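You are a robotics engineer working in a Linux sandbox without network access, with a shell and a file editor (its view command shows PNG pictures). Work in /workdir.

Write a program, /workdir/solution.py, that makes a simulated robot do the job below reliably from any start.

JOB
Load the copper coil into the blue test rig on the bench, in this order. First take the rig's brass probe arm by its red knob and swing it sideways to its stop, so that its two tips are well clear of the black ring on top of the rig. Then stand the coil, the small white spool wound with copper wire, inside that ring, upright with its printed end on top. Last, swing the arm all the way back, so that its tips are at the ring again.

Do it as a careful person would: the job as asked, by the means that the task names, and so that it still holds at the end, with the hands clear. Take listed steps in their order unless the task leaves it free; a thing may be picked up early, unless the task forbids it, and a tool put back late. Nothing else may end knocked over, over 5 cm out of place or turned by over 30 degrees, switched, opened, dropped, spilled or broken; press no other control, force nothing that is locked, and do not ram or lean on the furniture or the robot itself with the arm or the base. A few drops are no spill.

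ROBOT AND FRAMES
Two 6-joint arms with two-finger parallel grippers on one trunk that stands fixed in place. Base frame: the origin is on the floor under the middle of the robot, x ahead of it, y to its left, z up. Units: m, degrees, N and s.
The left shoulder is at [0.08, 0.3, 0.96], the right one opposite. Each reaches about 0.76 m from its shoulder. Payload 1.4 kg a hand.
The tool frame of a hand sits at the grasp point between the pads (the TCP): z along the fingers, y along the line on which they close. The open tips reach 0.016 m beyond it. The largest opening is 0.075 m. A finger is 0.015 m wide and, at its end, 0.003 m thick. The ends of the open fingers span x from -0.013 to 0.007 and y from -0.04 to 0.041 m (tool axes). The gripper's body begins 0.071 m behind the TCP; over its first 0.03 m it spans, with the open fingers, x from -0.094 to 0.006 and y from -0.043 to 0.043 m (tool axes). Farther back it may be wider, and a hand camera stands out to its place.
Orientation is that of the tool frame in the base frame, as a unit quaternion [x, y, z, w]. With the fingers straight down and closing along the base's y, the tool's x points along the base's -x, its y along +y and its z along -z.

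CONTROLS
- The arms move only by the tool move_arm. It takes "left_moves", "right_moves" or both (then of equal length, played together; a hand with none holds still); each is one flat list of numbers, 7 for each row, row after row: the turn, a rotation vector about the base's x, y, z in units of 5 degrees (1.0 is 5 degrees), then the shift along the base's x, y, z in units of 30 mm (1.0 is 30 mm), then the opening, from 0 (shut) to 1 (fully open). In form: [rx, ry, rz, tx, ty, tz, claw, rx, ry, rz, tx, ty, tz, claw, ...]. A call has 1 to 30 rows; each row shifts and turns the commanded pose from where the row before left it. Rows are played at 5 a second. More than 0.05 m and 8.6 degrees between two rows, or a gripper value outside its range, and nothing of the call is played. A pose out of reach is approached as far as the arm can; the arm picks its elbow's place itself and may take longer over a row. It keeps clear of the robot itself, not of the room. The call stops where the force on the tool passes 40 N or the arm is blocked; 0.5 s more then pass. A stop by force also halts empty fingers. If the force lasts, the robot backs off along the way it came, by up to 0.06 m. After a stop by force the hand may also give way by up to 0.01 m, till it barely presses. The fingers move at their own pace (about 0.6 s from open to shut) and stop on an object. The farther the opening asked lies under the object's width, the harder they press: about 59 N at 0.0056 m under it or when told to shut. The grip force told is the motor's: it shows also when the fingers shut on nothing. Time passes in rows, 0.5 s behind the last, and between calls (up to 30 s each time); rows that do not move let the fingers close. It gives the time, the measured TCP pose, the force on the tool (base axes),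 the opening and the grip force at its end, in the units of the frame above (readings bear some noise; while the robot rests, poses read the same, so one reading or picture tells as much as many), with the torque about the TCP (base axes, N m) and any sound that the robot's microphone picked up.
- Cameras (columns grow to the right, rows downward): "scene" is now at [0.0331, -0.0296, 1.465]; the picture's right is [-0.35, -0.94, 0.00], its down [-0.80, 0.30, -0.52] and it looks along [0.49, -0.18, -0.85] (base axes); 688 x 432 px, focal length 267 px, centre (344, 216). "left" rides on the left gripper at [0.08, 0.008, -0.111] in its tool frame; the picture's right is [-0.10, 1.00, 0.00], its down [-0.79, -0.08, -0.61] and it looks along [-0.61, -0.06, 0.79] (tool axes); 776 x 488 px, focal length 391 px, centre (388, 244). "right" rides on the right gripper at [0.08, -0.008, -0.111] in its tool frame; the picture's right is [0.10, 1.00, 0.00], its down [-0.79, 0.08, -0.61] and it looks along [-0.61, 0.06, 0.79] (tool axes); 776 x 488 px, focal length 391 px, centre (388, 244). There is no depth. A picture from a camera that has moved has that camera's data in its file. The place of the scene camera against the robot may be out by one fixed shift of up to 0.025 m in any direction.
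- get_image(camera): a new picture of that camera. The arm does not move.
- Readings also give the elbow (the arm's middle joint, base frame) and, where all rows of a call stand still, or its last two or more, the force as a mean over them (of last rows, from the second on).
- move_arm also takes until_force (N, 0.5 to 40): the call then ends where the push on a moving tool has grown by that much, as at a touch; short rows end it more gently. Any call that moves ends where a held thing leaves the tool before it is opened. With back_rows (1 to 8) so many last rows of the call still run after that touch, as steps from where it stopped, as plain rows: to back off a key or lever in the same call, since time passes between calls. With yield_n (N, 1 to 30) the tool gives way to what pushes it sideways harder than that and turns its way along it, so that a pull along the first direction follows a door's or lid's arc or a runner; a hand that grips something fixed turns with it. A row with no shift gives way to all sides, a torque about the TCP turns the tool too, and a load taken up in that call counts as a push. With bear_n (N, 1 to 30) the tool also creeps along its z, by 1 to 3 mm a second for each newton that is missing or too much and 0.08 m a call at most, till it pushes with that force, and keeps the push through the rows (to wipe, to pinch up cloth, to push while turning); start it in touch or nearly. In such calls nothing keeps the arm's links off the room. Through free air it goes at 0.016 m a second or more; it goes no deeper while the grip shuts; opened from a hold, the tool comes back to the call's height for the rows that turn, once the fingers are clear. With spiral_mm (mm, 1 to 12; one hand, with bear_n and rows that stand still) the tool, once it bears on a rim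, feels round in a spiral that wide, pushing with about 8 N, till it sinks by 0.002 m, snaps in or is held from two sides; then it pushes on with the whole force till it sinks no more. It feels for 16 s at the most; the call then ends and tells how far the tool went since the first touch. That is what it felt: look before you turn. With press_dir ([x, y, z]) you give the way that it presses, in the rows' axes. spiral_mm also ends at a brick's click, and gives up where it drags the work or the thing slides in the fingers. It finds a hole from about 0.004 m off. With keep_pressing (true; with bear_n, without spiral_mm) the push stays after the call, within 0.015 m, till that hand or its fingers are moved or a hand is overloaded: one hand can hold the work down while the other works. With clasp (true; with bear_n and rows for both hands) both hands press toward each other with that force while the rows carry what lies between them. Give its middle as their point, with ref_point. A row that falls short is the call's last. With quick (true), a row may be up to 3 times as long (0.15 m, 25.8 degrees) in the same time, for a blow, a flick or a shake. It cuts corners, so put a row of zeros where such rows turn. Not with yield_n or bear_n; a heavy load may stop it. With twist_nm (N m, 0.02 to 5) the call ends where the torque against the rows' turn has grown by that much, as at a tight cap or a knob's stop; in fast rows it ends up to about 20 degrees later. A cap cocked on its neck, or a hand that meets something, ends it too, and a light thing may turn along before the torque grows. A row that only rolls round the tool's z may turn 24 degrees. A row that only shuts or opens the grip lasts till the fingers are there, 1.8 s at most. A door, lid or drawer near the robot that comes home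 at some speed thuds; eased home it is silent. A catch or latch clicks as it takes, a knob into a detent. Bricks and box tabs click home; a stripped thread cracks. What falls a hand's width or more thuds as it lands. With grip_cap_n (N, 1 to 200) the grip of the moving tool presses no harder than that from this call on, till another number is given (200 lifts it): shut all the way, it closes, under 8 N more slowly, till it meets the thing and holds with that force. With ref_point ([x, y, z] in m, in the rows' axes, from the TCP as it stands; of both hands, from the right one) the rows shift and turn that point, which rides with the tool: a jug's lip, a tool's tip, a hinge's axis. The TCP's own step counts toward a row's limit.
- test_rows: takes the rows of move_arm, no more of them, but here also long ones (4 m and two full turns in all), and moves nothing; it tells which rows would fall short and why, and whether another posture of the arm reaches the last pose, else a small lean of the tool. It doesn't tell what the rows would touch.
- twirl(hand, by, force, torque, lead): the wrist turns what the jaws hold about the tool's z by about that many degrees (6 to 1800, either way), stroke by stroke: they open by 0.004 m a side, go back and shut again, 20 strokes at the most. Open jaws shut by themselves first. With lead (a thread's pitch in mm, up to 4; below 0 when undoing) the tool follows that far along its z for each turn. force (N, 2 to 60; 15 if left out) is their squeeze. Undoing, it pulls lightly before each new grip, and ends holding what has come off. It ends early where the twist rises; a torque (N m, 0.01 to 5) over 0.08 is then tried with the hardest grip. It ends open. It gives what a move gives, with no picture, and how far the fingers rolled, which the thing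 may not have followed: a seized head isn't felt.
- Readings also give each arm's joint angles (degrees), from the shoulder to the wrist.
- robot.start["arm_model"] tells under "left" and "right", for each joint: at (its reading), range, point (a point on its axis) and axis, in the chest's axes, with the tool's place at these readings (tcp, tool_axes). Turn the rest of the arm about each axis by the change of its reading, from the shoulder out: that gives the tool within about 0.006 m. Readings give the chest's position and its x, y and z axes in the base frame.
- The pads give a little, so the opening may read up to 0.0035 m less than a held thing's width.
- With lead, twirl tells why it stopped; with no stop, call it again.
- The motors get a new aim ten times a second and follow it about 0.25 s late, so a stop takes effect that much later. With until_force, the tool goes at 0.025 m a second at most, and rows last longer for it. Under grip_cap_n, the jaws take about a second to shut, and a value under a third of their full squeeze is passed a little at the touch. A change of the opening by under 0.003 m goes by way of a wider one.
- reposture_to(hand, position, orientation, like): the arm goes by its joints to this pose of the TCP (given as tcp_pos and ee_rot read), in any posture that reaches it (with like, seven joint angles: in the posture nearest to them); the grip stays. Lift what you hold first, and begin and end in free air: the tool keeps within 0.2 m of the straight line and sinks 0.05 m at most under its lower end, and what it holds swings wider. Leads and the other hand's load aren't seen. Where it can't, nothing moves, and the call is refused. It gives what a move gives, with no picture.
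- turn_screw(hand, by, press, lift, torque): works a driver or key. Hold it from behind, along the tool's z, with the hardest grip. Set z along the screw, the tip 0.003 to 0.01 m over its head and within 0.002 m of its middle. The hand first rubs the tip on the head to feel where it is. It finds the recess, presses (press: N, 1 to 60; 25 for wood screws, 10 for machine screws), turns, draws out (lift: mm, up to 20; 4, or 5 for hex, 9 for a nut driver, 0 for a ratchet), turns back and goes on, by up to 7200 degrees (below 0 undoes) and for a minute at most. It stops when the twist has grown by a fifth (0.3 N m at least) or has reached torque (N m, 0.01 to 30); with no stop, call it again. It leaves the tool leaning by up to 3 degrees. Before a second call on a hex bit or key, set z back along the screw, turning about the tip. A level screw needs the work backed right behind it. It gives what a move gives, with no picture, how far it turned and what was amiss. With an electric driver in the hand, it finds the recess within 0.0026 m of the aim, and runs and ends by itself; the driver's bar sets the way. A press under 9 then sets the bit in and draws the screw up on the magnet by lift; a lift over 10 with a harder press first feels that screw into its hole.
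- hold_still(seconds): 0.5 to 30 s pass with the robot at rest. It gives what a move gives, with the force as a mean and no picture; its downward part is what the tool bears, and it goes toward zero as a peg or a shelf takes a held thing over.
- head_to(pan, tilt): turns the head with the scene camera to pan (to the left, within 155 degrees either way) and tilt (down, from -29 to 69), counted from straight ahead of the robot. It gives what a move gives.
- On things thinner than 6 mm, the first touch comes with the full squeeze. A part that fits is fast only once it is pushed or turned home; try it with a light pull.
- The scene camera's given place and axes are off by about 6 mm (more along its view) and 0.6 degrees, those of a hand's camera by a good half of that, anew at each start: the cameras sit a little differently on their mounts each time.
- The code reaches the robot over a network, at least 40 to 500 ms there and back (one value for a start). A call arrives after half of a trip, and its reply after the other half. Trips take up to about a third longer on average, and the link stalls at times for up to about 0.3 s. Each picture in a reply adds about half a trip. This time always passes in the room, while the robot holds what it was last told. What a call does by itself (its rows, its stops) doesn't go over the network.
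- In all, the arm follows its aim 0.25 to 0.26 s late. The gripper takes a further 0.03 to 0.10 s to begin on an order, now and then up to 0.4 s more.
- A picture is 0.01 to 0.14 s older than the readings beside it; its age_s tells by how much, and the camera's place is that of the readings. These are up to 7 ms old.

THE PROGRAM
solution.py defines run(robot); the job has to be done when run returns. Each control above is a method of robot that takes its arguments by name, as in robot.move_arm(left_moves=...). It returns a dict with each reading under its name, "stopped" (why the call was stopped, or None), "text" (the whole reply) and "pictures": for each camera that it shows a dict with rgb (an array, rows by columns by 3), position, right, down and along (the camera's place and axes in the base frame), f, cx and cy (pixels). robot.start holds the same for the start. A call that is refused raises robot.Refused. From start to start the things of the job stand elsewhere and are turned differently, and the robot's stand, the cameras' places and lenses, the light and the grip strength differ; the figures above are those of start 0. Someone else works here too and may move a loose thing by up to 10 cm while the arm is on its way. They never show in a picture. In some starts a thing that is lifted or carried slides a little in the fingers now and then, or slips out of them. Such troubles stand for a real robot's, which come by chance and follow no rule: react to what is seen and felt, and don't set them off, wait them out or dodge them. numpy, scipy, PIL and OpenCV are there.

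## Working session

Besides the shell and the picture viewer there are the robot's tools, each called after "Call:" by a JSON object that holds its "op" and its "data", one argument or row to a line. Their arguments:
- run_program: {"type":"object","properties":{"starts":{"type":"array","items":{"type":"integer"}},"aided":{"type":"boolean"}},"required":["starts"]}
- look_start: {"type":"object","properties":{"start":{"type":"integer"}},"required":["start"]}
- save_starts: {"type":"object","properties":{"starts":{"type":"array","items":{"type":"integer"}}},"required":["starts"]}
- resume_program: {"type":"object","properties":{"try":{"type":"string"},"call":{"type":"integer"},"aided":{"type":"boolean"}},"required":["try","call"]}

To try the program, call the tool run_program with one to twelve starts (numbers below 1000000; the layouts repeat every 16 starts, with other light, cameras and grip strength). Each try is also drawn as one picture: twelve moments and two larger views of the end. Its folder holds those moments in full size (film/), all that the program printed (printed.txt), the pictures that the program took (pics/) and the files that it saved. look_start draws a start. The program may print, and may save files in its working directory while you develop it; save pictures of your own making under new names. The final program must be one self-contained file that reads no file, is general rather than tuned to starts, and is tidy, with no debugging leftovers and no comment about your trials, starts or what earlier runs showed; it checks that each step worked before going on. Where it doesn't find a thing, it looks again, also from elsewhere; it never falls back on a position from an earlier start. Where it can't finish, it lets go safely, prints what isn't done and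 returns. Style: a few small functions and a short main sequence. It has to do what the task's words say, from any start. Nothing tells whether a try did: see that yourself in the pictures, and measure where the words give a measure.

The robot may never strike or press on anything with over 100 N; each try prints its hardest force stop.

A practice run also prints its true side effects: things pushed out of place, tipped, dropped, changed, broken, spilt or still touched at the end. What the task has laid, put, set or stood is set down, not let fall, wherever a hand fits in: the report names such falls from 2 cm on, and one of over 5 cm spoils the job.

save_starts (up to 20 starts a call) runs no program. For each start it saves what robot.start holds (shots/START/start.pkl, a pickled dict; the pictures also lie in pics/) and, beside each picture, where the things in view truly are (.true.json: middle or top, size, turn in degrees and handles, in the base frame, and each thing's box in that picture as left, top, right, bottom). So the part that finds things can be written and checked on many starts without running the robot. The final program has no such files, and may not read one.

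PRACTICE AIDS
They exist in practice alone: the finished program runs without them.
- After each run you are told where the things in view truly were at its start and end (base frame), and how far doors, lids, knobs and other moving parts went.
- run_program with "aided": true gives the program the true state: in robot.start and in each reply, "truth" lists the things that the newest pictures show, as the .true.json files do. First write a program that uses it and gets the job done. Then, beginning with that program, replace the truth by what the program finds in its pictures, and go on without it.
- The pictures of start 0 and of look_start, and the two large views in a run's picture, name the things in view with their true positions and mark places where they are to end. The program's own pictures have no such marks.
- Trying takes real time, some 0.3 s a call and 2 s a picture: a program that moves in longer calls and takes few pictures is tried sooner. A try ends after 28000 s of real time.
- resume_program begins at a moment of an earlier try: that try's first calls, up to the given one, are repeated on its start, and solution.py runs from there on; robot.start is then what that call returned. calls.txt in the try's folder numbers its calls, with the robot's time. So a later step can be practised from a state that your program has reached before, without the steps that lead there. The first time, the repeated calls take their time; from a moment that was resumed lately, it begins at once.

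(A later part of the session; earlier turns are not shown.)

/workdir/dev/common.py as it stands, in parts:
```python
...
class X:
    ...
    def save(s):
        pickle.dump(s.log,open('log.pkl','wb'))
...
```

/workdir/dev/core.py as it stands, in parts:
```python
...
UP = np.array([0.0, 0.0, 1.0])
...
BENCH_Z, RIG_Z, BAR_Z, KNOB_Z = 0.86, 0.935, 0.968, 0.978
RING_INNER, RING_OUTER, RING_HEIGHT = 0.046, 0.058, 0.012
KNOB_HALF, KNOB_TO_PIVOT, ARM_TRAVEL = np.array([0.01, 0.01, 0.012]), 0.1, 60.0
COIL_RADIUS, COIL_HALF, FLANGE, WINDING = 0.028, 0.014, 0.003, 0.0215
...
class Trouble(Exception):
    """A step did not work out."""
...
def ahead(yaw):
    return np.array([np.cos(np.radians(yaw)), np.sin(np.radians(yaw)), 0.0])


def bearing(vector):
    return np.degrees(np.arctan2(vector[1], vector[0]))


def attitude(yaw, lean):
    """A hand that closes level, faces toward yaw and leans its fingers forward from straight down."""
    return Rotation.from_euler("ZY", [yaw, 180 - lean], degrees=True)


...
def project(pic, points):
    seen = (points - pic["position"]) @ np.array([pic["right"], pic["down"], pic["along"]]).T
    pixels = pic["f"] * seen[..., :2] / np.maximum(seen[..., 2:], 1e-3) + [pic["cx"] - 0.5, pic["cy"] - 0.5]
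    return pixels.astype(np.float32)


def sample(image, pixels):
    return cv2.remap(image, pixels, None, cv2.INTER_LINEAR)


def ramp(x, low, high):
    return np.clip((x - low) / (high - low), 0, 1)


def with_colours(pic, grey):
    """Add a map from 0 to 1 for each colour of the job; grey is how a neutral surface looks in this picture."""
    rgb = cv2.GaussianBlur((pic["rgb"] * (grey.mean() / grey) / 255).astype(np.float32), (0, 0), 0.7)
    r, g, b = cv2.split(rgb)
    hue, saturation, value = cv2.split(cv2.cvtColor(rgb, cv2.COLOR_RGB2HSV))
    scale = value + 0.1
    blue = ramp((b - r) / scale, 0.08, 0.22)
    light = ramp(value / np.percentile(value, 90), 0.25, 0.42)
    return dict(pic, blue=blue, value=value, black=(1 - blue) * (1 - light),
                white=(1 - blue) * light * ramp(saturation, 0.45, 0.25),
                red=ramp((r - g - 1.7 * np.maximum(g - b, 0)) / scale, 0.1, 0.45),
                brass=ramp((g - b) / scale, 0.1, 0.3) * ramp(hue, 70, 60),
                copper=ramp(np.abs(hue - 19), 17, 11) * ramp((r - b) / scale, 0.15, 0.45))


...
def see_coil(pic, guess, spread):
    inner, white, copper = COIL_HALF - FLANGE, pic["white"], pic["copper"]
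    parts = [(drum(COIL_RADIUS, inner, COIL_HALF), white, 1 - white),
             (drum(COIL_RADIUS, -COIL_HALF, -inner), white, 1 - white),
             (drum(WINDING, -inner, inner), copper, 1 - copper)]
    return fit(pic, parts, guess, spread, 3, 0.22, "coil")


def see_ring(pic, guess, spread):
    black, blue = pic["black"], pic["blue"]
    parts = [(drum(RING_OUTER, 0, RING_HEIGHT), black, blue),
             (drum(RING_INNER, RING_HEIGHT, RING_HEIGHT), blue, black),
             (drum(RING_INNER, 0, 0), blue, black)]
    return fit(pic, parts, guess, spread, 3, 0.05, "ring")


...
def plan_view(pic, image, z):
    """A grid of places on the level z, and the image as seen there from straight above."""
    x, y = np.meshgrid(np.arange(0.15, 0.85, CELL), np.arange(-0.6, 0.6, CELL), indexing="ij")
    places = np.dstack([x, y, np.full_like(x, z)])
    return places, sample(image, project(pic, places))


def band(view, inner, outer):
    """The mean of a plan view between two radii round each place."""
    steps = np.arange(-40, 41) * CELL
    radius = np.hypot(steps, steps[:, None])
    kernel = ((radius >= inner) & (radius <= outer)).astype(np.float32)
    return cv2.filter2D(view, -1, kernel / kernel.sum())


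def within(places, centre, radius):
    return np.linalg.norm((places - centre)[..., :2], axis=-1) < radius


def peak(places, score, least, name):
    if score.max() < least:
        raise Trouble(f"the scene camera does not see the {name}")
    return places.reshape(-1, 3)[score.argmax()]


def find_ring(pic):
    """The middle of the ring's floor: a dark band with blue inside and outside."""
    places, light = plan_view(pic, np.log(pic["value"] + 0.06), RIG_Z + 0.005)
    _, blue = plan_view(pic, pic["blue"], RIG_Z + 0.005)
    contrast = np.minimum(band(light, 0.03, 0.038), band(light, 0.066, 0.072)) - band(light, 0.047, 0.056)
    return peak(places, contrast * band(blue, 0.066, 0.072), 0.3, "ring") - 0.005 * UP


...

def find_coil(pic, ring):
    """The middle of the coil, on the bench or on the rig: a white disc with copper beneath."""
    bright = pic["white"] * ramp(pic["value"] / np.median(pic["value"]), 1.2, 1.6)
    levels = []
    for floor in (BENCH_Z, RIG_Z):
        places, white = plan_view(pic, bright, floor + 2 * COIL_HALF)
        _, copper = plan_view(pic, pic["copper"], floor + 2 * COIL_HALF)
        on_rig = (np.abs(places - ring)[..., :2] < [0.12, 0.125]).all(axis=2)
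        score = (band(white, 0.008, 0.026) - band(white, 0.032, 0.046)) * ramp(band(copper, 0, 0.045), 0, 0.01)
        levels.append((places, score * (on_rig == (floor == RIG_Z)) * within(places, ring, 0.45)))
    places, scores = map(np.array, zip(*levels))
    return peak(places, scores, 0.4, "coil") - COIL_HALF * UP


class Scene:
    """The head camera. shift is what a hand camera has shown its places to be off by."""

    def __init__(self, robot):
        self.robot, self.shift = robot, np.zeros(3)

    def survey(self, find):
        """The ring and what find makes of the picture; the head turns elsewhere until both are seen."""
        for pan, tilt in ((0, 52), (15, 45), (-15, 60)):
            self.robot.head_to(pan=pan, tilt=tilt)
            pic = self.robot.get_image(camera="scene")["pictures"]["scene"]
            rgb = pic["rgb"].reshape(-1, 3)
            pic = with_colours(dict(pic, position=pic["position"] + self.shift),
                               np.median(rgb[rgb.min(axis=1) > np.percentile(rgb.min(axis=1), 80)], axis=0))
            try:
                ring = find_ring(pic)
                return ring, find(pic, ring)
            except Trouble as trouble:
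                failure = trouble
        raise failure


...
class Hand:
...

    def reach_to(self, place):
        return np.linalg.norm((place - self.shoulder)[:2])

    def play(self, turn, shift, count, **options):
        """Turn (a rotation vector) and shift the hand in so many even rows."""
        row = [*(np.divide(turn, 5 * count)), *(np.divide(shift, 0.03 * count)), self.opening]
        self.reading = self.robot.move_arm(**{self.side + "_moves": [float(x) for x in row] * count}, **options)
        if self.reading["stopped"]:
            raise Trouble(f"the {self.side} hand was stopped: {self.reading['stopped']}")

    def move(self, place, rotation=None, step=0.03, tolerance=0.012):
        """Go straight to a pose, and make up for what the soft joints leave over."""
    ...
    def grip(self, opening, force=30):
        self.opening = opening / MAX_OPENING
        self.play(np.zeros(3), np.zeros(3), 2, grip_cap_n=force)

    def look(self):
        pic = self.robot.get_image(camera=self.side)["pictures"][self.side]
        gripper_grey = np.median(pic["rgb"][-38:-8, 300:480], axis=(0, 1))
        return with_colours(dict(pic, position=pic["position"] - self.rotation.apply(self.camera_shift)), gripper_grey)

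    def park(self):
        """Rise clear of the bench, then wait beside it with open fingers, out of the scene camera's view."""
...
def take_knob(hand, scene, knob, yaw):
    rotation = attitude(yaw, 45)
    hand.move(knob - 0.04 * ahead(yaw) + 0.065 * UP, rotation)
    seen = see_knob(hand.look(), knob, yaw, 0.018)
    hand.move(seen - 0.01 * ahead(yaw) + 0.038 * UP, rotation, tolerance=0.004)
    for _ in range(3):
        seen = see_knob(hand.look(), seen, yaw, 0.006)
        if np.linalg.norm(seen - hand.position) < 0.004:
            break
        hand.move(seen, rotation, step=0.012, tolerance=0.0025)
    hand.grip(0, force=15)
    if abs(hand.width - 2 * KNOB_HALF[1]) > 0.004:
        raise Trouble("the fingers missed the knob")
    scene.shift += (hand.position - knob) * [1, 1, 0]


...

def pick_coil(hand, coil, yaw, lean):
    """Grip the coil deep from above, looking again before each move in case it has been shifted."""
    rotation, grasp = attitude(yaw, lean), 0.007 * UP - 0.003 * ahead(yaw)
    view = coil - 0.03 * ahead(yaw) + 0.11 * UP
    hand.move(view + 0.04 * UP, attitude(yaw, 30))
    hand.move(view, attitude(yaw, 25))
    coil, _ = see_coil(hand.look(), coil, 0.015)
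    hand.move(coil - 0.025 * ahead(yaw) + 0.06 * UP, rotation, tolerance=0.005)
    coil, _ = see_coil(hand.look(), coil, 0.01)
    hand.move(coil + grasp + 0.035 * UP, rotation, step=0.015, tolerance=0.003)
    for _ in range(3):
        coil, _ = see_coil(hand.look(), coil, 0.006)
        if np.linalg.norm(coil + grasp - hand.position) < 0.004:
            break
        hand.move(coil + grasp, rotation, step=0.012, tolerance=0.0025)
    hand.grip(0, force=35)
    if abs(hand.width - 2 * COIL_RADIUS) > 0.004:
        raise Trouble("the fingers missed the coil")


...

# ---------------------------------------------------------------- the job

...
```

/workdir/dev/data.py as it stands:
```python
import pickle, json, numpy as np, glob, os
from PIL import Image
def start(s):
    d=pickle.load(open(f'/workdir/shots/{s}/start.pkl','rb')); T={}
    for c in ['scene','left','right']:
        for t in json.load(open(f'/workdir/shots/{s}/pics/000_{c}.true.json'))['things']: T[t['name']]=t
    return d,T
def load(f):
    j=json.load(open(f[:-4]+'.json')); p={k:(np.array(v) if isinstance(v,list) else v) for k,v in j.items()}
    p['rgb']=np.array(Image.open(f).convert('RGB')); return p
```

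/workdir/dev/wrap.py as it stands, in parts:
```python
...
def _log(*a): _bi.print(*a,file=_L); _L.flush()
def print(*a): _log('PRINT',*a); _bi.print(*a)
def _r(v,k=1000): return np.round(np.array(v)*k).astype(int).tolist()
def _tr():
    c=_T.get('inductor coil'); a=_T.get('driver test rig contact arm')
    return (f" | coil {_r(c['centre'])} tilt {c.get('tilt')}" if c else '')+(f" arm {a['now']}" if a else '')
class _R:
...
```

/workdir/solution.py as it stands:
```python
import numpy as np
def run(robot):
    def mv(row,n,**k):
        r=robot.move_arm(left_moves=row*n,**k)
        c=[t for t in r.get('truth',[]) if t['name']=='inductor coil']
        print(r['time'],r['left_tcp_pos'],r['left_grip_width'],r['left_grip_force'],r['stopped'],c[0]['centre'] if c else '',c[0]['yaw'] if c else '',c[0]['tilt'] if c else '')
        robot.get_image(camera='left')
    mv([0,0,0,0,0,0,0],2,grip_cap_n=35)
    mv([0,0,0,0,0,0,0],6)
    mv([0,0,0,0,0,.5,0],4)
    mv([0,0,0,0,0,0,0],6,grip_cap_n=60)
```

View /workdir/pics/o1.png

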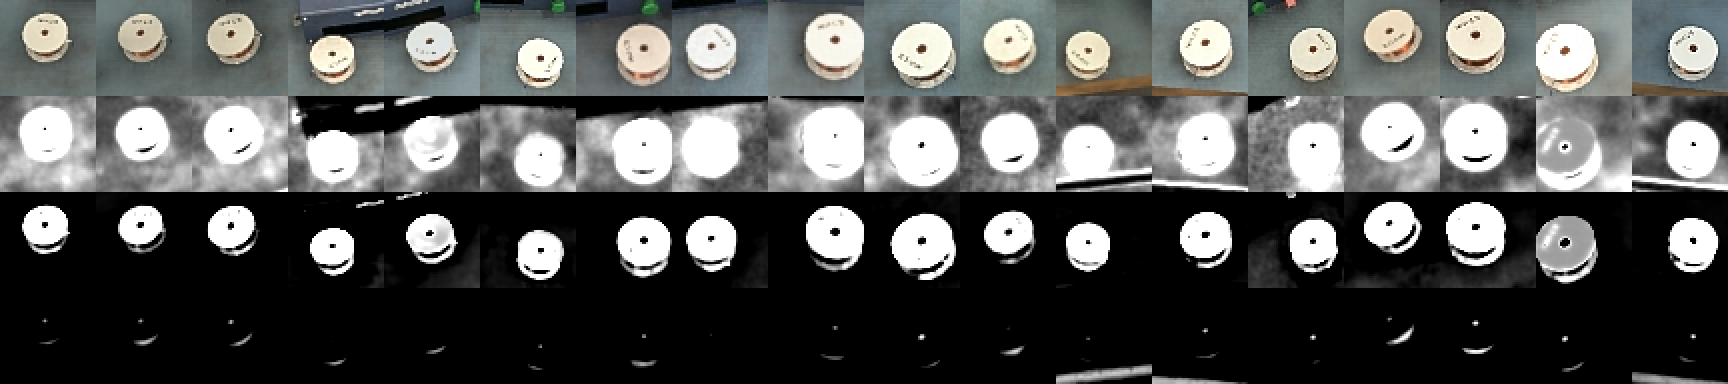

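```bash
cd /workdir; cat > dev/t8.py <<'E'
import sys; sys.path.insert(0,'/workdir/dev')
from data import *; import core; from core import *
def prep(pic):
    rgb = pic["rgb"].reshape(-1, 3)
    return with_colours(pic,np.median(rgb[rgb.min(axis=1) > np.percentile(rgb.min(axis=1), 80)], axis=0))
items=[(load('runs/006_start0/pics/035_scene.png'),np.array([.366,.086,.874])),(load('runs/006_start0/pics/048_scene.png'),np.array([.378,.179,.874])),(load('runs/005_start0/pics/085_scene.png'),np.array([.55,0,.949]))]
for s in range(16):
    d,T=start(s); items.append((d['pictures']['scene'],np.array(T['inductor coil']['centre'])))
tiles=[]
for pic,c in items:
    p=prep(pic); ring=find_ring(p)
    pale=np.log(p['rgb'].min(axis=2).astype(np.float32)+20)
    levels=[]
    for floor in (BENCH_Z,RIG_Z):
        places,view=plan_view(p,pale,floor+2*COIL_HALF)
        bright=ramp(view-np.median(view[within(places,ring,.25)]),0.35,0.65)
        on_rig = (np.abs(places - ring)[..., :2] < [0.12, 0.125]).all(axis=2)
        score=(band(bright,.008,.026)-2*band(bright,.036,.046))
        levels.append((places, score * (on_rig == (floor == RIG_Z)) * within(places, ring, 0.45)))
    places,scores=map(np.array,zip(*levels))
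    q=places.reshape(-1,3)[scores.argmax()]; s2=np.where(within(places,q,.06),-9,scores)
    print(((q-c-COIL_HALF*UP)*1000).round(),f'{scores.max():.2f} {s2.max():.2f}',places.reshape(-1,3)[s2.argmax()].round(2))
    places,view=plan_view(p,np.log(cv2.GaussianBlur(p['rgb'],(0,0),1).astype(np.float32)+20),BENCH_Z+0.03)
    bench=np.median(view[within(places,q,.12)&(places[...,0]<ring[0]-.13)],axis=0)
    odd=ramp(np.abs(view-bench).max(axis=2),.3,.5)
    _,rgb=plan_view(p,p['rgb'],BENCH_Z+0.03)
    t=np.hstack([rgb,np.dstack([odd*255]*3).astype(np.uint8)[:]]) if 0 else np.vstack([rgb[:220,100:520][::-1,::-1],np.dstack([odd*255]*3).astype(np.uint8)[:220,100:520][::-1,::-1]])
    tiles.append(t)
sel=[0,2,4,5,7,12,14,17]
Image.fromarray(np.vstack([np.hstack([tiles[i] for i in sel[:4]]),np.hstack([tiles[i] for i in sel[4:]])])).save('pics/o1.png')
E
python3 dev/t8.py
```

```text
[14.  4.  0.] 0.92 0.19 [ 0.85 -0.23  0.89]
[14.  3.  0.] 0.88 0.20 [ 0.85 -0.23  0.89]
[24.  2.  0.] 0.94 0.16 [ 0.84 -0.24  0.89]
[14.  4.  0.] 0.90 0.21 [0.63 0.37 0.89]
[-20.   4.   0.] 0.88 0.12 [0.85 0.15 0.89]
[-2. -1.  0.] 0.89 0.08 [ 0.27 -0.05  0.89]
[-24. -14.   0.] 0.94 0.15 [ 0.83 -0.18  0.89]
[-16. -18.   0.] 0.93 0.25 [0.85 0.18 0.89]
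[-6. 11.  0.] 0.96 0.22 [ 0.85 -0.21  0.89]
[  2. -16.   0.] 0.96 0.23 [0.85 0.19 0.89]
[-11. -12.   0.] 0.94 0.32 [0.85 0.29 0.89]
[ 4. -1.  0.] 0.94 0.09 [0.85 0.17 0.89]
[-10.  24.   0.] 0.97 0.34 [ 0.85 -0.08  0.89]
[-2. -8.  0.] 0.95 0.20 [ 0.85 -0.14  0.89]
[-17. -15.   0.] 0.97 0.09 [0.58 0.34 0.89]
[15. -1.  0.] 0.86 0.17 [0.84 0.32 0.89]
[ 6. 11.  0.] 0.88 0.07 [ 0.28 -0.04  0.89]
[-1. 18.  0.] 0.97 0.42 [0.6  0.33 0.89]
[ -9. -12.   0.] 0.97 0.22 [ 0.85 -0.24  0.89]
numpy/_core/fromnumeric.py:3860: RuntimeWarning: Mean of empty slice.
  return _methods._mean(a, axis=axis, dtype=dtype,
numpy/_core/_methods.py:136: RuntimeWarning: invalid value encountered in divide
  ret = um.true_divide(
/workdir/dev/t8.py:27: RuntimeWarning: invalid value encountered in cast
  t=np.hstack([rgb,np.dstack([odd*255]*3).astype(np.uint8)[:]]) if 0 else np.vstack([rgb[:220,100:520][::-1,::-1],np.dstack([odd*255]*3).astype(np.uint8)[:220,100:520][::-1,::-1]])
```

View /workdir/pics/o1.png

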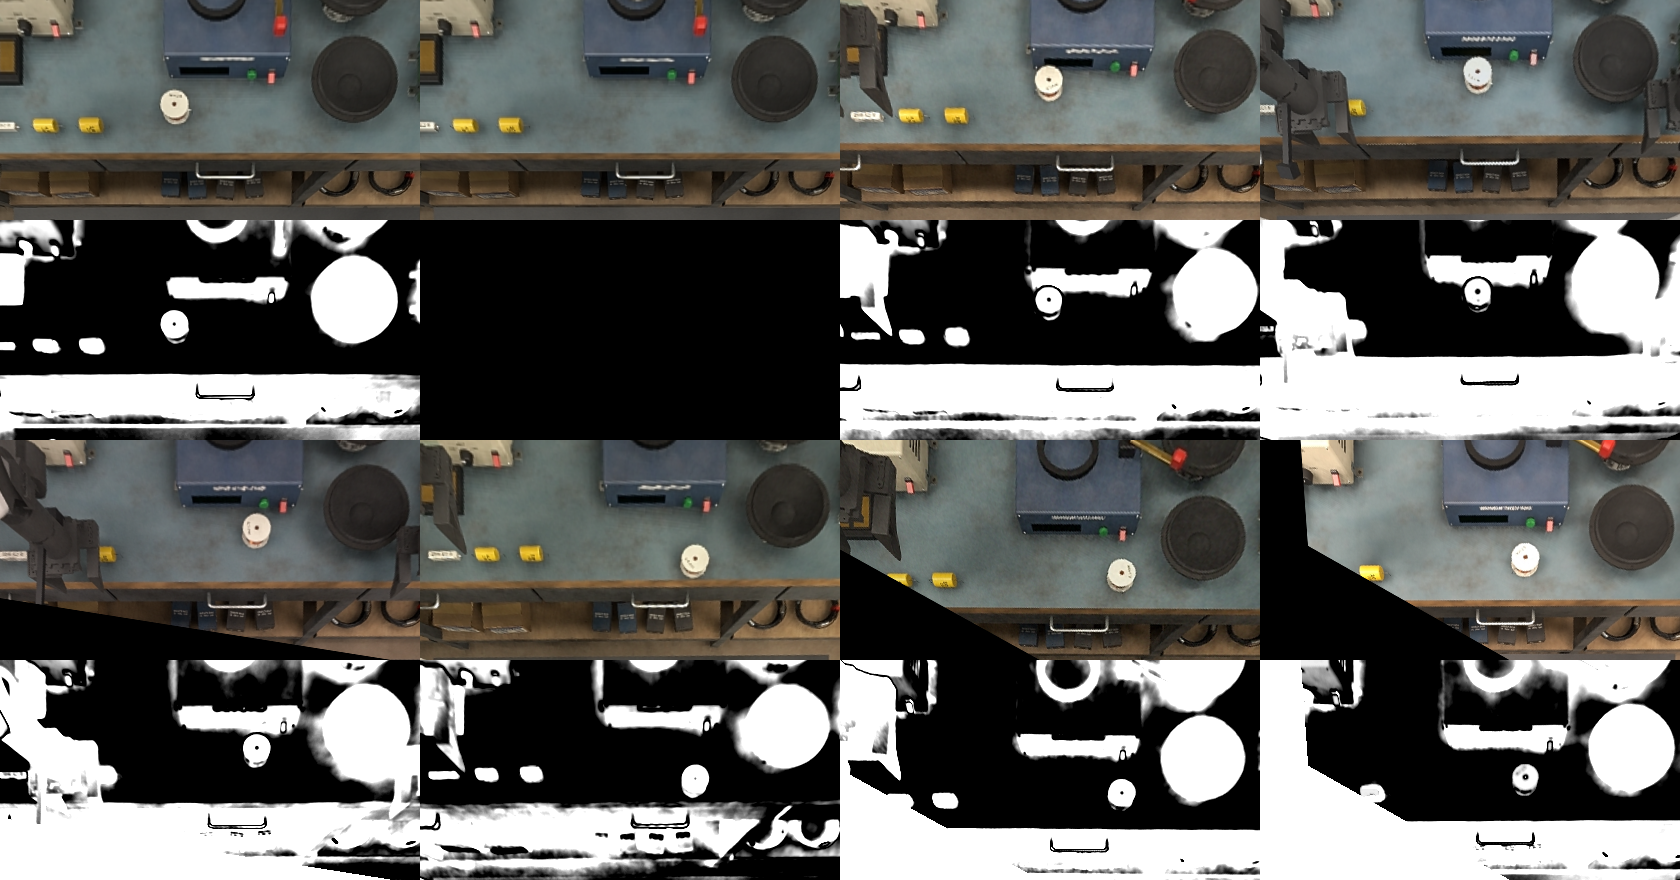

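```bash
cd /workdir; python3 - <<'E'
import re
s=open('dev/core.py').read()

# scene coil finder + clutter
a=s.index('def find_coil'); b=s.index('class Scene')
s=s[:a]+'''def on_rig(places, ring):
    return (np.abs(places - ring)[..., :2] < RIG_HALF).all(axis=-1)


def find_coil(pic, ring):
    """The middle of the coil, on the bench or on the rig: a white disc with nothing white round it."""
    levels = []
    for floor in (BENCH_Z, RIG_Z):
        places, pale = plan_view(pic, pic["tone"].min(axis=2), floor + 2 * COIL_HALF)
        white = ramp(pale - np.median(pale[within(places, ring, 0.25)]), 0.35, 0.65)
        score = band(white, 0.008, 0.026) - 2 * band(white, 0.036, 0.046)
        levels.append((places, score * (on_rig(places, ring) == (floor == RIG_Z)) * within(places, ring, 0.45)))
    places, scores = map(np.array, zip(*levels))
    return peak(places, scores, 0.55, "coil") - COIL_HALF * UP


def find_clutter(pic, ring, coil):
    """Where other things stand on the bench, as offsets from the coil."""
    places, tone = plan_view(pic, pic["tone"], BENCH_Z + 2 * COIL_HALF)
    near = within(places, ring, 0.28) & ~on_rig(places, ring)
    bare = np.abs(tone - np.median(tone[near], axis=0)).max(axis=2) < 0.4
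    bench = bare.mean(axis=1, keepdims=True) > 0.3
    taken = (~bare & bench & ~within(places, coil, 0.042)) | on_rig(places, ring)
    return (places[taken & within(places, coil, 0.2)] - coil) * [1, 1, 0]


'''+s[b:]
s=s.replace('''    return dict(pic, blue=blue, value=value, black''','''    return dict(pic, tone=np.log(rgb + 0.08), blue=blue, value=value, black''')
s=s.replace('''RING_INNER, RING_OUTER, RING_HEIGHT = 0.046, 0.058, 0.012
''','''RIG_HALF = np.array([0.12, 0.125])
RING_INNER, RING_OUTER, RING_HEIGHT = 0.046, 0.058, 0.012
''')
s=s.replace('''def see_ring(''','''def see_leads(pic, coil, tilt):
    """The yaw of the coil's two wire leads, which lie square to the side of its top that bears the print."""
    yaws = np.arange(0, 360, 3)
    top = np.array([[radius * ahead(yaw) + COIL_HALF * UP for radius in np.arange(0.011, 0.0235, 0.0005)] for yaw in yaws])
    tone = sample(pic["tone"][..., 1], project(pic, coil + top @ tilt.as_matrix().T))
    ink = np.abs(tone - cv2.medianBlur(tone, 5)).mean(axis=1)
    side = np.mean([amount * ahead(yaw) for amount, yaw in zip(ink, yaws)], axis=0)
    print("INK", np.linalg.norm(side), ink.mean(), bearing(side) + 90)
    return bearing(side) + 90


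def see_ring(''')

a=s.index('def pick_coil'); b=s.index('# ---------------------------------------------------------------- the job')
s=s[:a]+'''def grasp_yaw(leads, clutter, toward):
    """The hand's yaw that keeps the fingers off the leads, and fingers and camera away from other things."""
    def cost(yaw):
        spots = [0.045 * ahead(yaw + 85), 0.045 * ahead(yaw - 85), -0.13 * ahead(yaw)]
        crowding = sum(np.exp(-(np.linalg.norm(clutter - spot, axis=1) / 0.02) ** 2).sum() for spot in spots)
        off_leads = abs((yaw - leads) % 180 - 90)
        return crowding + 20 * max(30 - off_leads, 0) + 0.6 * max(45 - off_leads, 0) + 0.003 * (yaw - toward) ** 2
    return min(toward + np.arange(-45, 46, 3), key=cost)


def pick_coil(hand, coil, clutter, lean):
    """Grip the coil deep from above, once two looks agree on where it stands."""
    view = coil - 0.03 * ahead(0) + 0.11 * UP
    hand.move(view + 0.04 * UP, attitude(0, 30))
    hand.move(view, attitude(0, 25))
    pic = hand.look()
    coil, tilt = see_coil(pic, coil, 0.015)
    yaw = grasp_yaw(see_leads(pic, coil, tilt), clutter, 0.3 * bearing(coil - hand.shoulder))
    rotation, grasp = attitude(yaw, lean), 0.006 * UP - 0.003 * ahead(yaw)
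    for height in (0.06, 0.045, 0.035):
        hand.move(coil + grasp + height * UP, rotation, step=0.02, tolerance=0.005)
        before, (coil, _) = coil, see_coil(hand.look(), coil, 0.008)
        if np.linalg.norm(coil - before) > 0.3 * height:
            raise Trouble("the coil has moved")
    hand.move(coil + grasp + 0.02 * UP, rotation, step=0.012, tolerance=0.003)
    hand.move(coil + grasp, rotation, step=0.012, tolerance=0.0025)
    hand.grip(0, force=35)
    if not hand.holds(2 * COIL_RADIUS):
        raise Trouble("the fingers missed the coil")


def held_coil(hand, pic):
    if not hand.holds(2 * COIL_RADIUS):
        raise Trouble("the coil has left the fingers")
    return see_coil(pic, hand.position - 0.007 * UP, 0.006)[0]


def place_coil(hand, ring, yaw, lean):
    """Carry the held coil in over the rig's front, line it up with the ring and set it down."""
    rotation, level = attitude(yaw, lean), (RIG_Z + 0.06) * UP
    hand.move(hand.position * [1, 1, 0] + level - 0.015 * ahead(0), step=0.02)
    hand.move(ring * [1, 1, 0] + level - 0.16 * ahead(min(yaw, 0)), rotation, step=0.025)
    hand.move(ring * [1, 1, 0] + level - 0.06 * ahead(yaw), rotation, step=0.02)
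    for height, spread in ((0.028, 0.012), (0.018, 0.006), (0.001, 0.006)):
        pic = hand.look()
        coil = held_coil(hand, pic)
        ring, tilt = see_ring(pic, ring, spread)
        goal = ring + tilt.apply((COIL_HALF + height) * UP)
        hand.move(hand.position + goal - coil, rotation, step=0.01, tolerance=0.003)
    hand.play(np.zeros(3), -0.005 * UP, 2)
    hand.grip(0.068)


def load_coil(hands, scene, rig_yaw):
    ring, (coil, clutter) = scene.survey(lambda pic, ring: (lambda coil: (coil, find_clutter(pic, ring, coil)))(find_coil(pic, ring)))
    hand = min(hands, key=lambda h: max(h.reach_to(ring), h.reach_to(coil) + 0.05) - 0.01 * (h.side == "left"))
    lean = max(45, 50 + 200 * (hand.reach_to(ring) - 0.618))
    try:
        pick_coil(hand, coil, clutter, lean)
        place_coil(hand, ring, np.clip(bearing(ring - hand.shoulder), rig_yaw - 30, rig_yaw + 15), lean)
    finally:
        hand.grip(0.068)
        hand.park()
    ring, coil = scene.survey(find_coil)
    if np.linalg.norm(coil - ring - COIL_HALF * UP) > 0.016:
        raise Trouble("the coil is not in the ring")


'''+s[b:]
s=s.replace('''    def reach_to(self, place):''','''    def holds(self, width):
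        return -0.005 < self.width - width < 0.002

    def reach_to(self, place):''')
s=s.replace("if abs(hand.width - 2 * KNOB_HALF[1]) > 0.004:","if not hand.holds(2 * KNOB_HALF[1]):")
open('dev/core.py','w').write(s)

w=open('dev/wrap.py').read()
w=w.replace("def print(*a): _log('PRINT',*a); _bi.print(*a)","def print(*a):\n    _log('PRINT',*a)\n    if not str(a[0]).isupper(): _bi.print(*a)")
w=w.replace("tilt {c.get('tilt')}\"","tilt {c.get('tilt')} yaw {c.get('yaw')}\"")
open('dev/wrap.py','w').write(w)
E
cat > dev/t9.py <<'E'
import sys; sys.path.insert(0,'/workdir/dev')
from core import *; import pickle,glob
def getpic(f):
    pic=dict(f['pic'],rgb=cv2.imdecode(f['jpg'],1)); return with_colours(pic,np.median(pic["rgb"][-38:-8, 300:480], axis=(0, 1)))
if __name__=='__main__':
  F=pickle.load(open('runs/006_start0/fits.pkl','rb'))
  for i in (5,7,8,12,17):
    f=F[i]; see_leads(getpic(f),f['c'],Rotation.from_rotvec(f['rv'])); print(f['truth']['inductor coil']['yaw'])
E
python3 dev/t9.py; cat dev/core.py dev/wrap.py > solution.py
```

```text
INK 0.007941789222458098 0.01062963 90.41861545218006
83.0
INK 0.007730869819690467 0.010668664 101.36726121124588
92.0
INK 0.0059908511834555235 0.0086196335 101.49562172909943
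92.0
INK 0.007914280986504155 0.010644128 100.59269904394769
92.0
INK 0.008243421426572903 0.011108144 100.24032115973935
93.0
```

Call:
{"op": "run_program", "data": {
  "starts": [0,1,4,9],
  "aided": true
}}

```text
start 0: the program ran to its end; ended at 103 s after 79 calls; force stops 0; side effects: none; picture: runs/008_start0/film.png
truly, at the start (base frame, m): driver test rig contact arm middle [0.527, -0.15, 0.969], turned to 60.0 degrees (shut 0.0, open 60.0); inductor coil middle [0.366, 0.086, 0.874], turned 83.0 degrees; driver test rig cradle top [0.55, 0.0, 0.935], turned -90.0 degrees; coil winder crank middle [0.34, -0.515, 0.956], turned to 0.0 degrees (shut 0.0, open 360.0); capacitor middle [0.33, 0.26, 0.874], turned -90.0 degrees; capacitor middle [0.33, 0.355, 0.872], turned -90.0 degrees; coil winder reset button middle [0.371, -0.435, 0.89], slid to -0.0 (shut 0.0, open 0.004); coil winder chuck middle [0.435, -0.49, 0.995], turned to 0.0 degrees (shut 0.0, open 360.0); power resistor middle [0.33, 0.45, 0.867], turned -90.0 degrees; component meter power switch middle [0.508, 0.322, 0.895], turned to -25.0 degrees (shut -25.0, open 25.0); woofer middle [0.39, -0.26, 0.895], turned -90.0 degrees; sleeved lead middle [0.33, 0.609, 0.865], turned -90.0 degrees; sleeved lead middle [0.37, 0.609, 0.865], turned -90.0 degrees; coil winder supply spool middle [0.6, -0.49, 0.943], turned to 0.0 degrees (shut 0.0, open 360.0); driver test rig sweep button middle [0.421, -0.07, 0.893], slid to -0.0 (shut 0.0, open 0.004); crossover drawer middle [0.454, -0.66, 0.73], slid to 0.0 (shut 0.0, open 0.38)
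truly, at the end (base frame, m): driver test rig contact arm middle [0.527, -0.15, 0.969], turned to 60.0 degrees (shut 0.0, open 60.0); inductor coil middle [0.545, 0.004, 0.949], turned 83.0 degrees; driver test rig cradle top [0.55, 0.0, 0.935], turned -90.0 degrees; coil winder chuck middle [0.435, -0.49, 0.995], turned to 0.0 degrees (shut 0.0, open 360.0); coil winder crank middle [0.34, -0.515, 0.956], turned to 0.0 degrees (shut 0.0, open 360.0); woofer middle [0.39, -0.26, 0.895], turned -90.0 degrees; coil winder reset button middle [0.371, -0.435, 0.89], slid to -0.0 (shut 0.0, open 0.004); capacitor middle [0.33, 0.355, 0.872], turned -90.0 degrees; capacitor middle [0.33, 0.26, 0.874], turned -90.0 degrees; power resistor middle [0.33, 0.45, 0.867], turned -90.0 degrees; component meter range dial middle [0.51, 0.38, 0.9], turned to 0.0 degrees (shut 0.0, open 120.0); component meter power switch middle [0.508, 0.322, 0.895], turned to -25.0 degrees (shut -25.0, open 25.0); coil winder supply spool middle [0.6, -0.49, 0.943], turned to 0.0 degrees (shut 0.0, open 360.0); driver test rig power switch middle [0.418, -0.11, 0.888], turned to -25.0 degrees (shut -25.0, open 25.0); woofer middle [0.59, -0.26, 0.895], turned -90.0 degrees; sleeved lead middle [0.33, 0.609, 0.865], turned -90.0 degrees
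truly, parts that move: driver test rig contact arm turns from 0 (shut) to 60 (open) degrees: 60 at the start, -0 to 60 on the way, 60 at the end; coil winder crank turns from 0 (shut) to 360 (open) degrees: 0 at the start, 0 to 0 on the way, 0 at the end; coil winder reset button slides from 0 (shut) to 4 (open) mm: -0 at the start, -0 to -0 on the way, -0 at the end; coil winder chuck turns from 0 (shut) to 360 (open) degrees: 0 at the start, 0 to 0 on the way, 0 at the end; component meter power switch turns from -25 (shut) to 25 (open) degrees: -25 at the start, -25 to -25 on the way, -25 at the end; coil winder supply spool turns from 0 (shut) to 360 (open) degrees: 0 at the start, 0 to 0 on the way, 0 at the end; driver test rig sweep button slides from 0 (shut) to 4 (open) mm: -0 at the start, -0 to -0 on the way, -0 at the end; crossover drawer slides from 0 (shut) to 380 (open) mm: 0 at the start, 0 to 0 on the way, 0 at the end

start 1: the program ran to its end; ended at 120 s after 83 calls; force stops 0; side effects: none; picture: runs/008_start1/film.png
truly, at the start (base frame, m): driver test rig contact arm middle [0.577, -0.2, 0.969], turned to 60.0 degrees (shut 0.0, open 60.0); inductor coil middle [0.448, 0.016, 0.874], turned -66.0 degrees; driver test rig cradle top [0.6, -0.05, 0.935], turned -90.0 degrees; capacitor middle [0.38, 0.305, 0.872], turned -90.0 degrees; capacitor middle [0.38, 0.21, 0.874], turned -90.0 degrees; coil winder crank middle [0.39, -0.565, 0.956], turned to 0.0 degrees (shut 0.0, open 360.0); power resistor middle [0.38, 0.4, 0.867], turned -90.0 degrees; coil winder reset button middle [0.421, -0.485, 0.89], slid to -0.0 (shut 0.0, open 0.004); coil winder chuck middle [0.485, -0.54, 0.995], turned to 0.0 degrees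 (shut 0.0, open 360.0); component meter range dial middle [0.56, 0.33, 0.9], turned to 0.0 degrees (shut 0.0, open 120.0); woofer middle [0.44, -0.31, 0.895], turned -90.0 degrees; component meter power switch middle [0.558, 0.272, 0.895], turned to -25.0 degrees (shut -25.0, open 25.0); sleeved lead middle [0.38, 0.559, 0.865], turned -90.0 degrees; sleeved lead middle [0.42, 0.559, 0.865], turned -90.0 degrees; driver test rig power switch middle [0.468, -0.16, 0.888], turned to -25.0 degrees (shut -25.0, open 25.0); coil winder supply spool middle [0.65, -0.54, 0.943], turned to 0.0 degrees (shut 0.0, open 360.0)
truly, at the end (base frame, m): driver test rig contact arm middle [0.577, -0.2, 0.969], turned to 60.0 degrees (shut 0.0, open 60.0); inductor coil middle [0.597, -0.052, 0.949], turned -44.0 degrees; driver test rig cradle top [0.6, -0.05, 0.935], turned -90.0 degrees; woofer middle [0.44, -0.31, 0.895], turned -90.0 degrees; capacitor middle [0.38, 0.305, 0.872], turned -90.0 degrees; power resistor middle [0.38, 0.4, 0.867], turned -90.0 degrees; coil winder chuck middle [0.485, -0.54, 0.995], turned to 0.0 degrees (shut 0.0, open 360.0); coil winder crank middle [0.39, -0.565, 0.956], turned to 0.0 degrees (shut 0.0, open 360.0); coil winder reset button middle [0.421, -0.485, 0.89], slid to -0.0 (shut 0.0, open 0.004); capacitor middle [0.38, 0.21, 0.874], turned -90.0 degrees; component meter range dial middle [0.56, 0.33, 0.9], turned to 0.0 degrees (shut 0.0, open 120.0); sleeved lead middle [0.38, 0.559, 0.865], turned -90.0 degrees; component meter power switch middle [0.558, 0.272, 0.895], turned to -25.0 degrees (shut -25.0, open 25.0); sleeved lead middle [0.42, 0.559, 0.865], turned -90.0 degrees; driver test rig power switch middle [0.468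, -0.16, 0.888], turned to -25.0 degrees (shut -25.0, open 25.0); driver test rig sweep button middle [0.471, -0.12, 0.893], slid to -0.0 (shut 0.0, open 0.004)
truly, parts that move: driver test rig contact arm turns from 0 (shut) to 60 (open) degrees: 60 at the start, -0 to 60 on the way, 60 at the end; coil winder crank turns from 0 (shut) to 360 (open) degrees: 0 at the start, 0 to 0 on the way, 0 at the end; coil winder reset button slides from 0 (shut) to 4 (open) mm: -0 at the start, -0 to -0 on the way, -0 at the end; coil winder chuck turns from 0 (shut) to 360 (open) degrees: 0 at the start, 0 to 0 on the way, 0 at the end; component meter range dial turns from 0 (shut) to 120 (open) degrees: 0 at the start, 0 to 0 on the way, 0 at the end; component meter power switch turns from -25 (shut) to 25 (open) degrees: -25 at the start, -25 to -25 on the way, -25 at the end; driver test rig power switch turns from -25 (shut) to 25 (open) degrees: -25 at the start, -25 to -25 on the way, -25 at the end; coil winder supply spool turns from 0 (shut) to 360 (open) degrees: 0 at the start, 0 to 0 on the way, 0 at the end

start 4: the program ran to its end; ended at 182 s after 104 calls; force stops 0; side effects: none; picture: runs/008_start4/film.png
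truly, at the start (base frame, m): driver test rig contact arm middle [0.577, -0.15, 0.969], turned to 60.0 degrees (shut 0.0, open 60.0); inductor coil middle [0.426, -0.056, 0.874], turned -175.0 degrees; driver test rig cradle top [0.6, 0.0, 0.935], turned -90.0 degrees; capacitor middle [0.38, 0.26, 0.874], turned -90.0 degrees; capacitor middle [0.38, 0.355, 0.872], turned -90.0 degrees; power resistor middle [0.38, 0.45, 0.867], turned -90.0 degrees; coil winder crank middle [0.39, -0.515, 0.956], turned to 0.0 degrees (shut 0.0, open 360.0); woofer middle [0.44, -0.26, 0.895], turned -90.0 degrees; coil winder chuck middle [0.485, -0.49, 0.995], turned to 0.0 degrees (shut 0.0, open 360.0); component meter power switch middle [0.558, 0.322, 0.895], turned to -25.0 degrees (shut -25.0, open 25.0); sleeved lead middle [0.38, 0.609, 0.865], turned -90.0 degrees; driver test rig power switch middle [0.468, -0.11, 0.888], turned to -25.0 degrees (shut -25.0, open 25.0); driver test rig sweep button middle [0.471, -0.07, 0.893], slid to -0.0 (shut 0.0, open 0.004); woofer middle [0.64, -0.26, 0.895], turned -90.0 degrees; coil winder supply spool middle [0.65, -0.49, 0.943], turned to 0.0 degrees (shut 0.0, open 360.0); crossover drawer middle [0.504, -0.66, 0.73], slid to 0.0 (shut 0.0, open 0.38)
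truly, at the end (base frame, m): driver test rig contact arm middle [0.577, -0.15, 0.969], turned to 60.0 degrees (shut 0.0, open 60.0); inductor coil middle [0.596, 0.0, 0.949], turned 153.0 degrees; driver test rig cradle top [0.6, 0.0, 0.935], turned -90.0 degrees; coil winder crank middle [0.39, -0.515, 0.956], turned to 0.0 degrees (shut 0.0, open 360.0); coil winder chuck middle [0.485, -0.49, 0.995], turned to 0.0 degrees (shut 0.0, open 360.0); coil winder reset button middle [0.421, -0.435, 0.89], slid to -0.0 (shut 0.0, open 0.004); woofer middle [0.44, -0.26, 0.895], turned -90.0 degrees; capacitor middle [0.38, 0.355, 0.872], turned -90.0 degrees; capacitor middle [0.38, 0.26, 0.874], turned -90.0 degrees; power resistor middle [0.38, 0.45, 0.867], turned -90.0 degrees; component meter range dial middle [0.56, 0.38, 0.9], turned to 0.0 degrees (shut 0.0, open 120.0); component meter power switch middle [0.558, 0.322, 0.895], turned to -25.0 degrees (shut -25.0, open 25.0); driver test rig power switch middle [0.468, -0.11, 0.888], turned to -25.0 degrees (shut -25.0, open 25.0); sleeved lead middle [0.38, 0.609, 0.865], turned -90.0 degrees; sleeved lead middle [0.42, 0.609, 0.865], turned -90.0 degrees; woofer middle [0.64, -0.26, 0.895], turned -90.0 degrees
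truly, parts that move: driver test rig contact arm turns from 0 (shut) to 60 (open) degrees: 60 at the start, -0 to 60 on the way, 60 at the end; coil winder crank turns from 0 (shut) to 360 (open) degrees: 0 at the start, 0 to 0 on the way, 0 at the end; coil winder chuck turns from 0 (shut) to 360 (open) degrees: 0 at the start, 0 to 0 on the way, 0 at the end; component meter power switch turns from -25 (shut) to 25 (open) degrees: -25 at the start, -25 to -25 on the way, -25 at the end; driver test rig power switch turns from -25 (shut) to 25 (open) degrees: -25 at the start, -25 to -25 on the way, -25 at the end; driver test rig sweep button slides from 0 (shut) to 4 (open) mm: -0 at the start, -0 to -0 on the way, -0 at the end; coil winder supply spool turns from 0 (shut) to 360 (open) degrees: 0 at the start, 0 to 0 on the way, 0 at the end; crossover drawer slides from 0 (shut) to 380 (open) mm: 0 at the start, 0 to 0 on the way, 0 at the end
Trying again: the hand camera does not see the coil.
Trying again: the coil has moved.

start 9: the program crashed; ended at 141 s after 99 calls; force stops 0; side effects: test woofer was pushed out of place; picture: runs/008_start9/film.png
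truly, at the start (base frame, m): driver test rig contact arm middle [0.577, -0.2, 0.969], turned to 60.0 degrees (shut 0.0, open 60.0); inductor coil middle [0.36, -0.136, 0.874], turned -141.0 degrees; driver test rig cradle top [0.6, -0.05, 0.935], turned -90.0 degrees; capacitor middle [0.38, 0.305, 0.872], turned -90.0 degrees; capacitor middle [0.38, 0.21, 0.874], turned -90.0 degrees; coil winder crank middle [0.39, -0.565, 0.956], turned to 0.0 degrees (shut 0.0, open 360.0); power resistor middle [0.38, 0.4, 0.867], turned -90.0 degrees; coil winder reset button middle [0.421, -0.485, 0.89], slid to -0.0 (shut 0.0, open 0.004); coil winder chuck middle [0.485, -0.54, 0.995], turned to 0.0 degrees (shut 0.0, open 360.0); woofer middle [0.44, -0.31, 0.895], turned -90.0 degrees; component meter range dial middle [0.56, 0.33, 0.9], turned to 0.0 degrees (shut 0.0, open 120.0); component meter power switch middle [0.558, 0.272, 0.895], turned to -25.0 degrees (shut -25.0, open 25.0); sleeved lead middle [0.38, 0.559, 0.865], turned -90.0 degrees; sleeved lead middle [0.42, 0.559, 0.865], turned -90.0 degrees; driver test rig power switch middle [0.468, -0.16, 0.888], turned to -25.0 degrees (shut -25.0, open 25.0); coil winder supply spool middle [0.65, -0.54, 0.943], turned to 0.0 degrees (shut 0.0, open 360.0)
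truly, at the end (base frame, m): driver test rig contact arm middle [0.554, -0.16, 0.969], turned to -0.0 degrees (shut 0.0, open 60.0); inductor coil middle [0.41, -0.174, 0.874], turned -136.0 degrees; driver test rig cradle top [0.6, -0.05, 0.935], turned -90.0 degrees; capacitor middle [0.38, 0.305, 0.872], turned -90.0 degrees; woofer middle [0.449, -0.368, 0.895], turned -73.0 degrees; power resistor middle [0.38, 0.4, 0.867], turned -90.0 degrees; coil winder chuck middle [0.485, -0.54, 0.995], turned to 0.0 degrees (shut 0.0, open 360.0); coil winder crank middle [0.39, -0.565, 0.956], turned to 0.0 degrees (shut 0.0, open 360.0); coil winder reset button middle [0.421, -0.485, 0.89], slid to -0.0 (shut 0.0, open 0.004); capacitor middle [0.38, 0.21, 0.874], turned -90.0 degrees; component meter range dial middle [0.56, 0.33, 0.9], turned to 0.0 degrees (shut 0.0, open 120.0); sleeved lead middle [0.38, 0.559, 0.865], turned -90.0 degrees; component meter power switch middle [0.558, 0.272, 0.895], turned to -25.0 degrees (shut -25.0, open 25.0); sleeved lead middle [0.42, 0.559, 0.865], turned -90.0 degrees; driver test rig power switch middle [0.468, -0.16, 0.888], turned to -25.0 degrees (shut -25.0, open 25.0); driver test rig sweep button middle [0.471, -0.12, 0.893], slid to -0.0 (shut 0.0, open 0.004)
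truly, parts that move: driver test rig contact arm turns from 0 (shut) to 60 (open) degrees: 60 at the start, -0 to 60 on the way, -0 at the end; coil winder crank turns from 0 (shut) to 360 (open) degrees: 0 at the start, 0 to 0 on the way, 0 at the end; coil winder reset button slides from 0 (shut) to 4 (open) mm: -0 at the start, -0 to -0 on the way, -0 at the end; coil winder chuck turns from 0 (shut) to 360 (open) degrees: 0 at the start, 0 to 0 on the way, 0 at the end; component meter range dial turns from 0 (shut) to 120 (open) degrees: 0 at the start, 0 to 0 on the way, 0 at the end; component meter power switch turns from -25 (shut) to 25 (open) degrees: -25 at the start, -25 to -25 on the way, -25 at the end; driver test rig power switch turns from -25 (shut) to 25 (open) degrees: -25 at the start, -25 to -25 on the way, -25 at the end; coil winder supply spool turns from 0 (shut) to 360 (open) degrees: 0 at the start, 0 to 0 on the way, 0 at the end
Trying again: the hand camera does not see the coil.
Trying again: the right hand does not get to its place.
Trying again: the right hand does not get to its place.
Traceback (most recent call last):
  File "solution.py", line 510, in run
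    try: _run(_R(robot))
         ~~~~^^^^^^^^^^^
  File "solution.py", line 463, in run
    attempt(load_coil, hands, scene, clear)
    ~~~~~~~^^^^^^^^^^^^^^^^^^^^^^^^^^^^^^^^
  File "solution.py", line 447, in attempt
    return step(*arguments)
  File "solution.py", line 432, in load_coil
    pick_coil(hand, coil, clutter, lean)
    ~~~~~~~~~^^^^^^^^^^^^^^^^^^^^^^^^^^^
  File "solution.py", line 399, in pick_coil
    hand.move(coil + grasp, rotation, step=0.012, tolerance=0.0025)
    ~~~~~~~~~^^^^^^^^^^^^^^^^^^^^^^^^^^^^^^^^^^^^^^^^^^^^^^^^^^^^^^
  File "solution.py", line 301, in move
    self.play(turn, shift, int(min(count, 30)))
    ~~~~~~~~~^^^^^^^^^^^^^^^^^^^^^^^^^^^^^^^^^^
  File "solution.py", line 293, in play
    raise Trouble(f"the {self.side} hand was stopped: {self.reading['stopped']}")
<run_path>.Trouble: the right hand was stopped: stopped in row 3 (right hand): the arm was blocked (hand on something outside); the commanded pose is now the measured one
```

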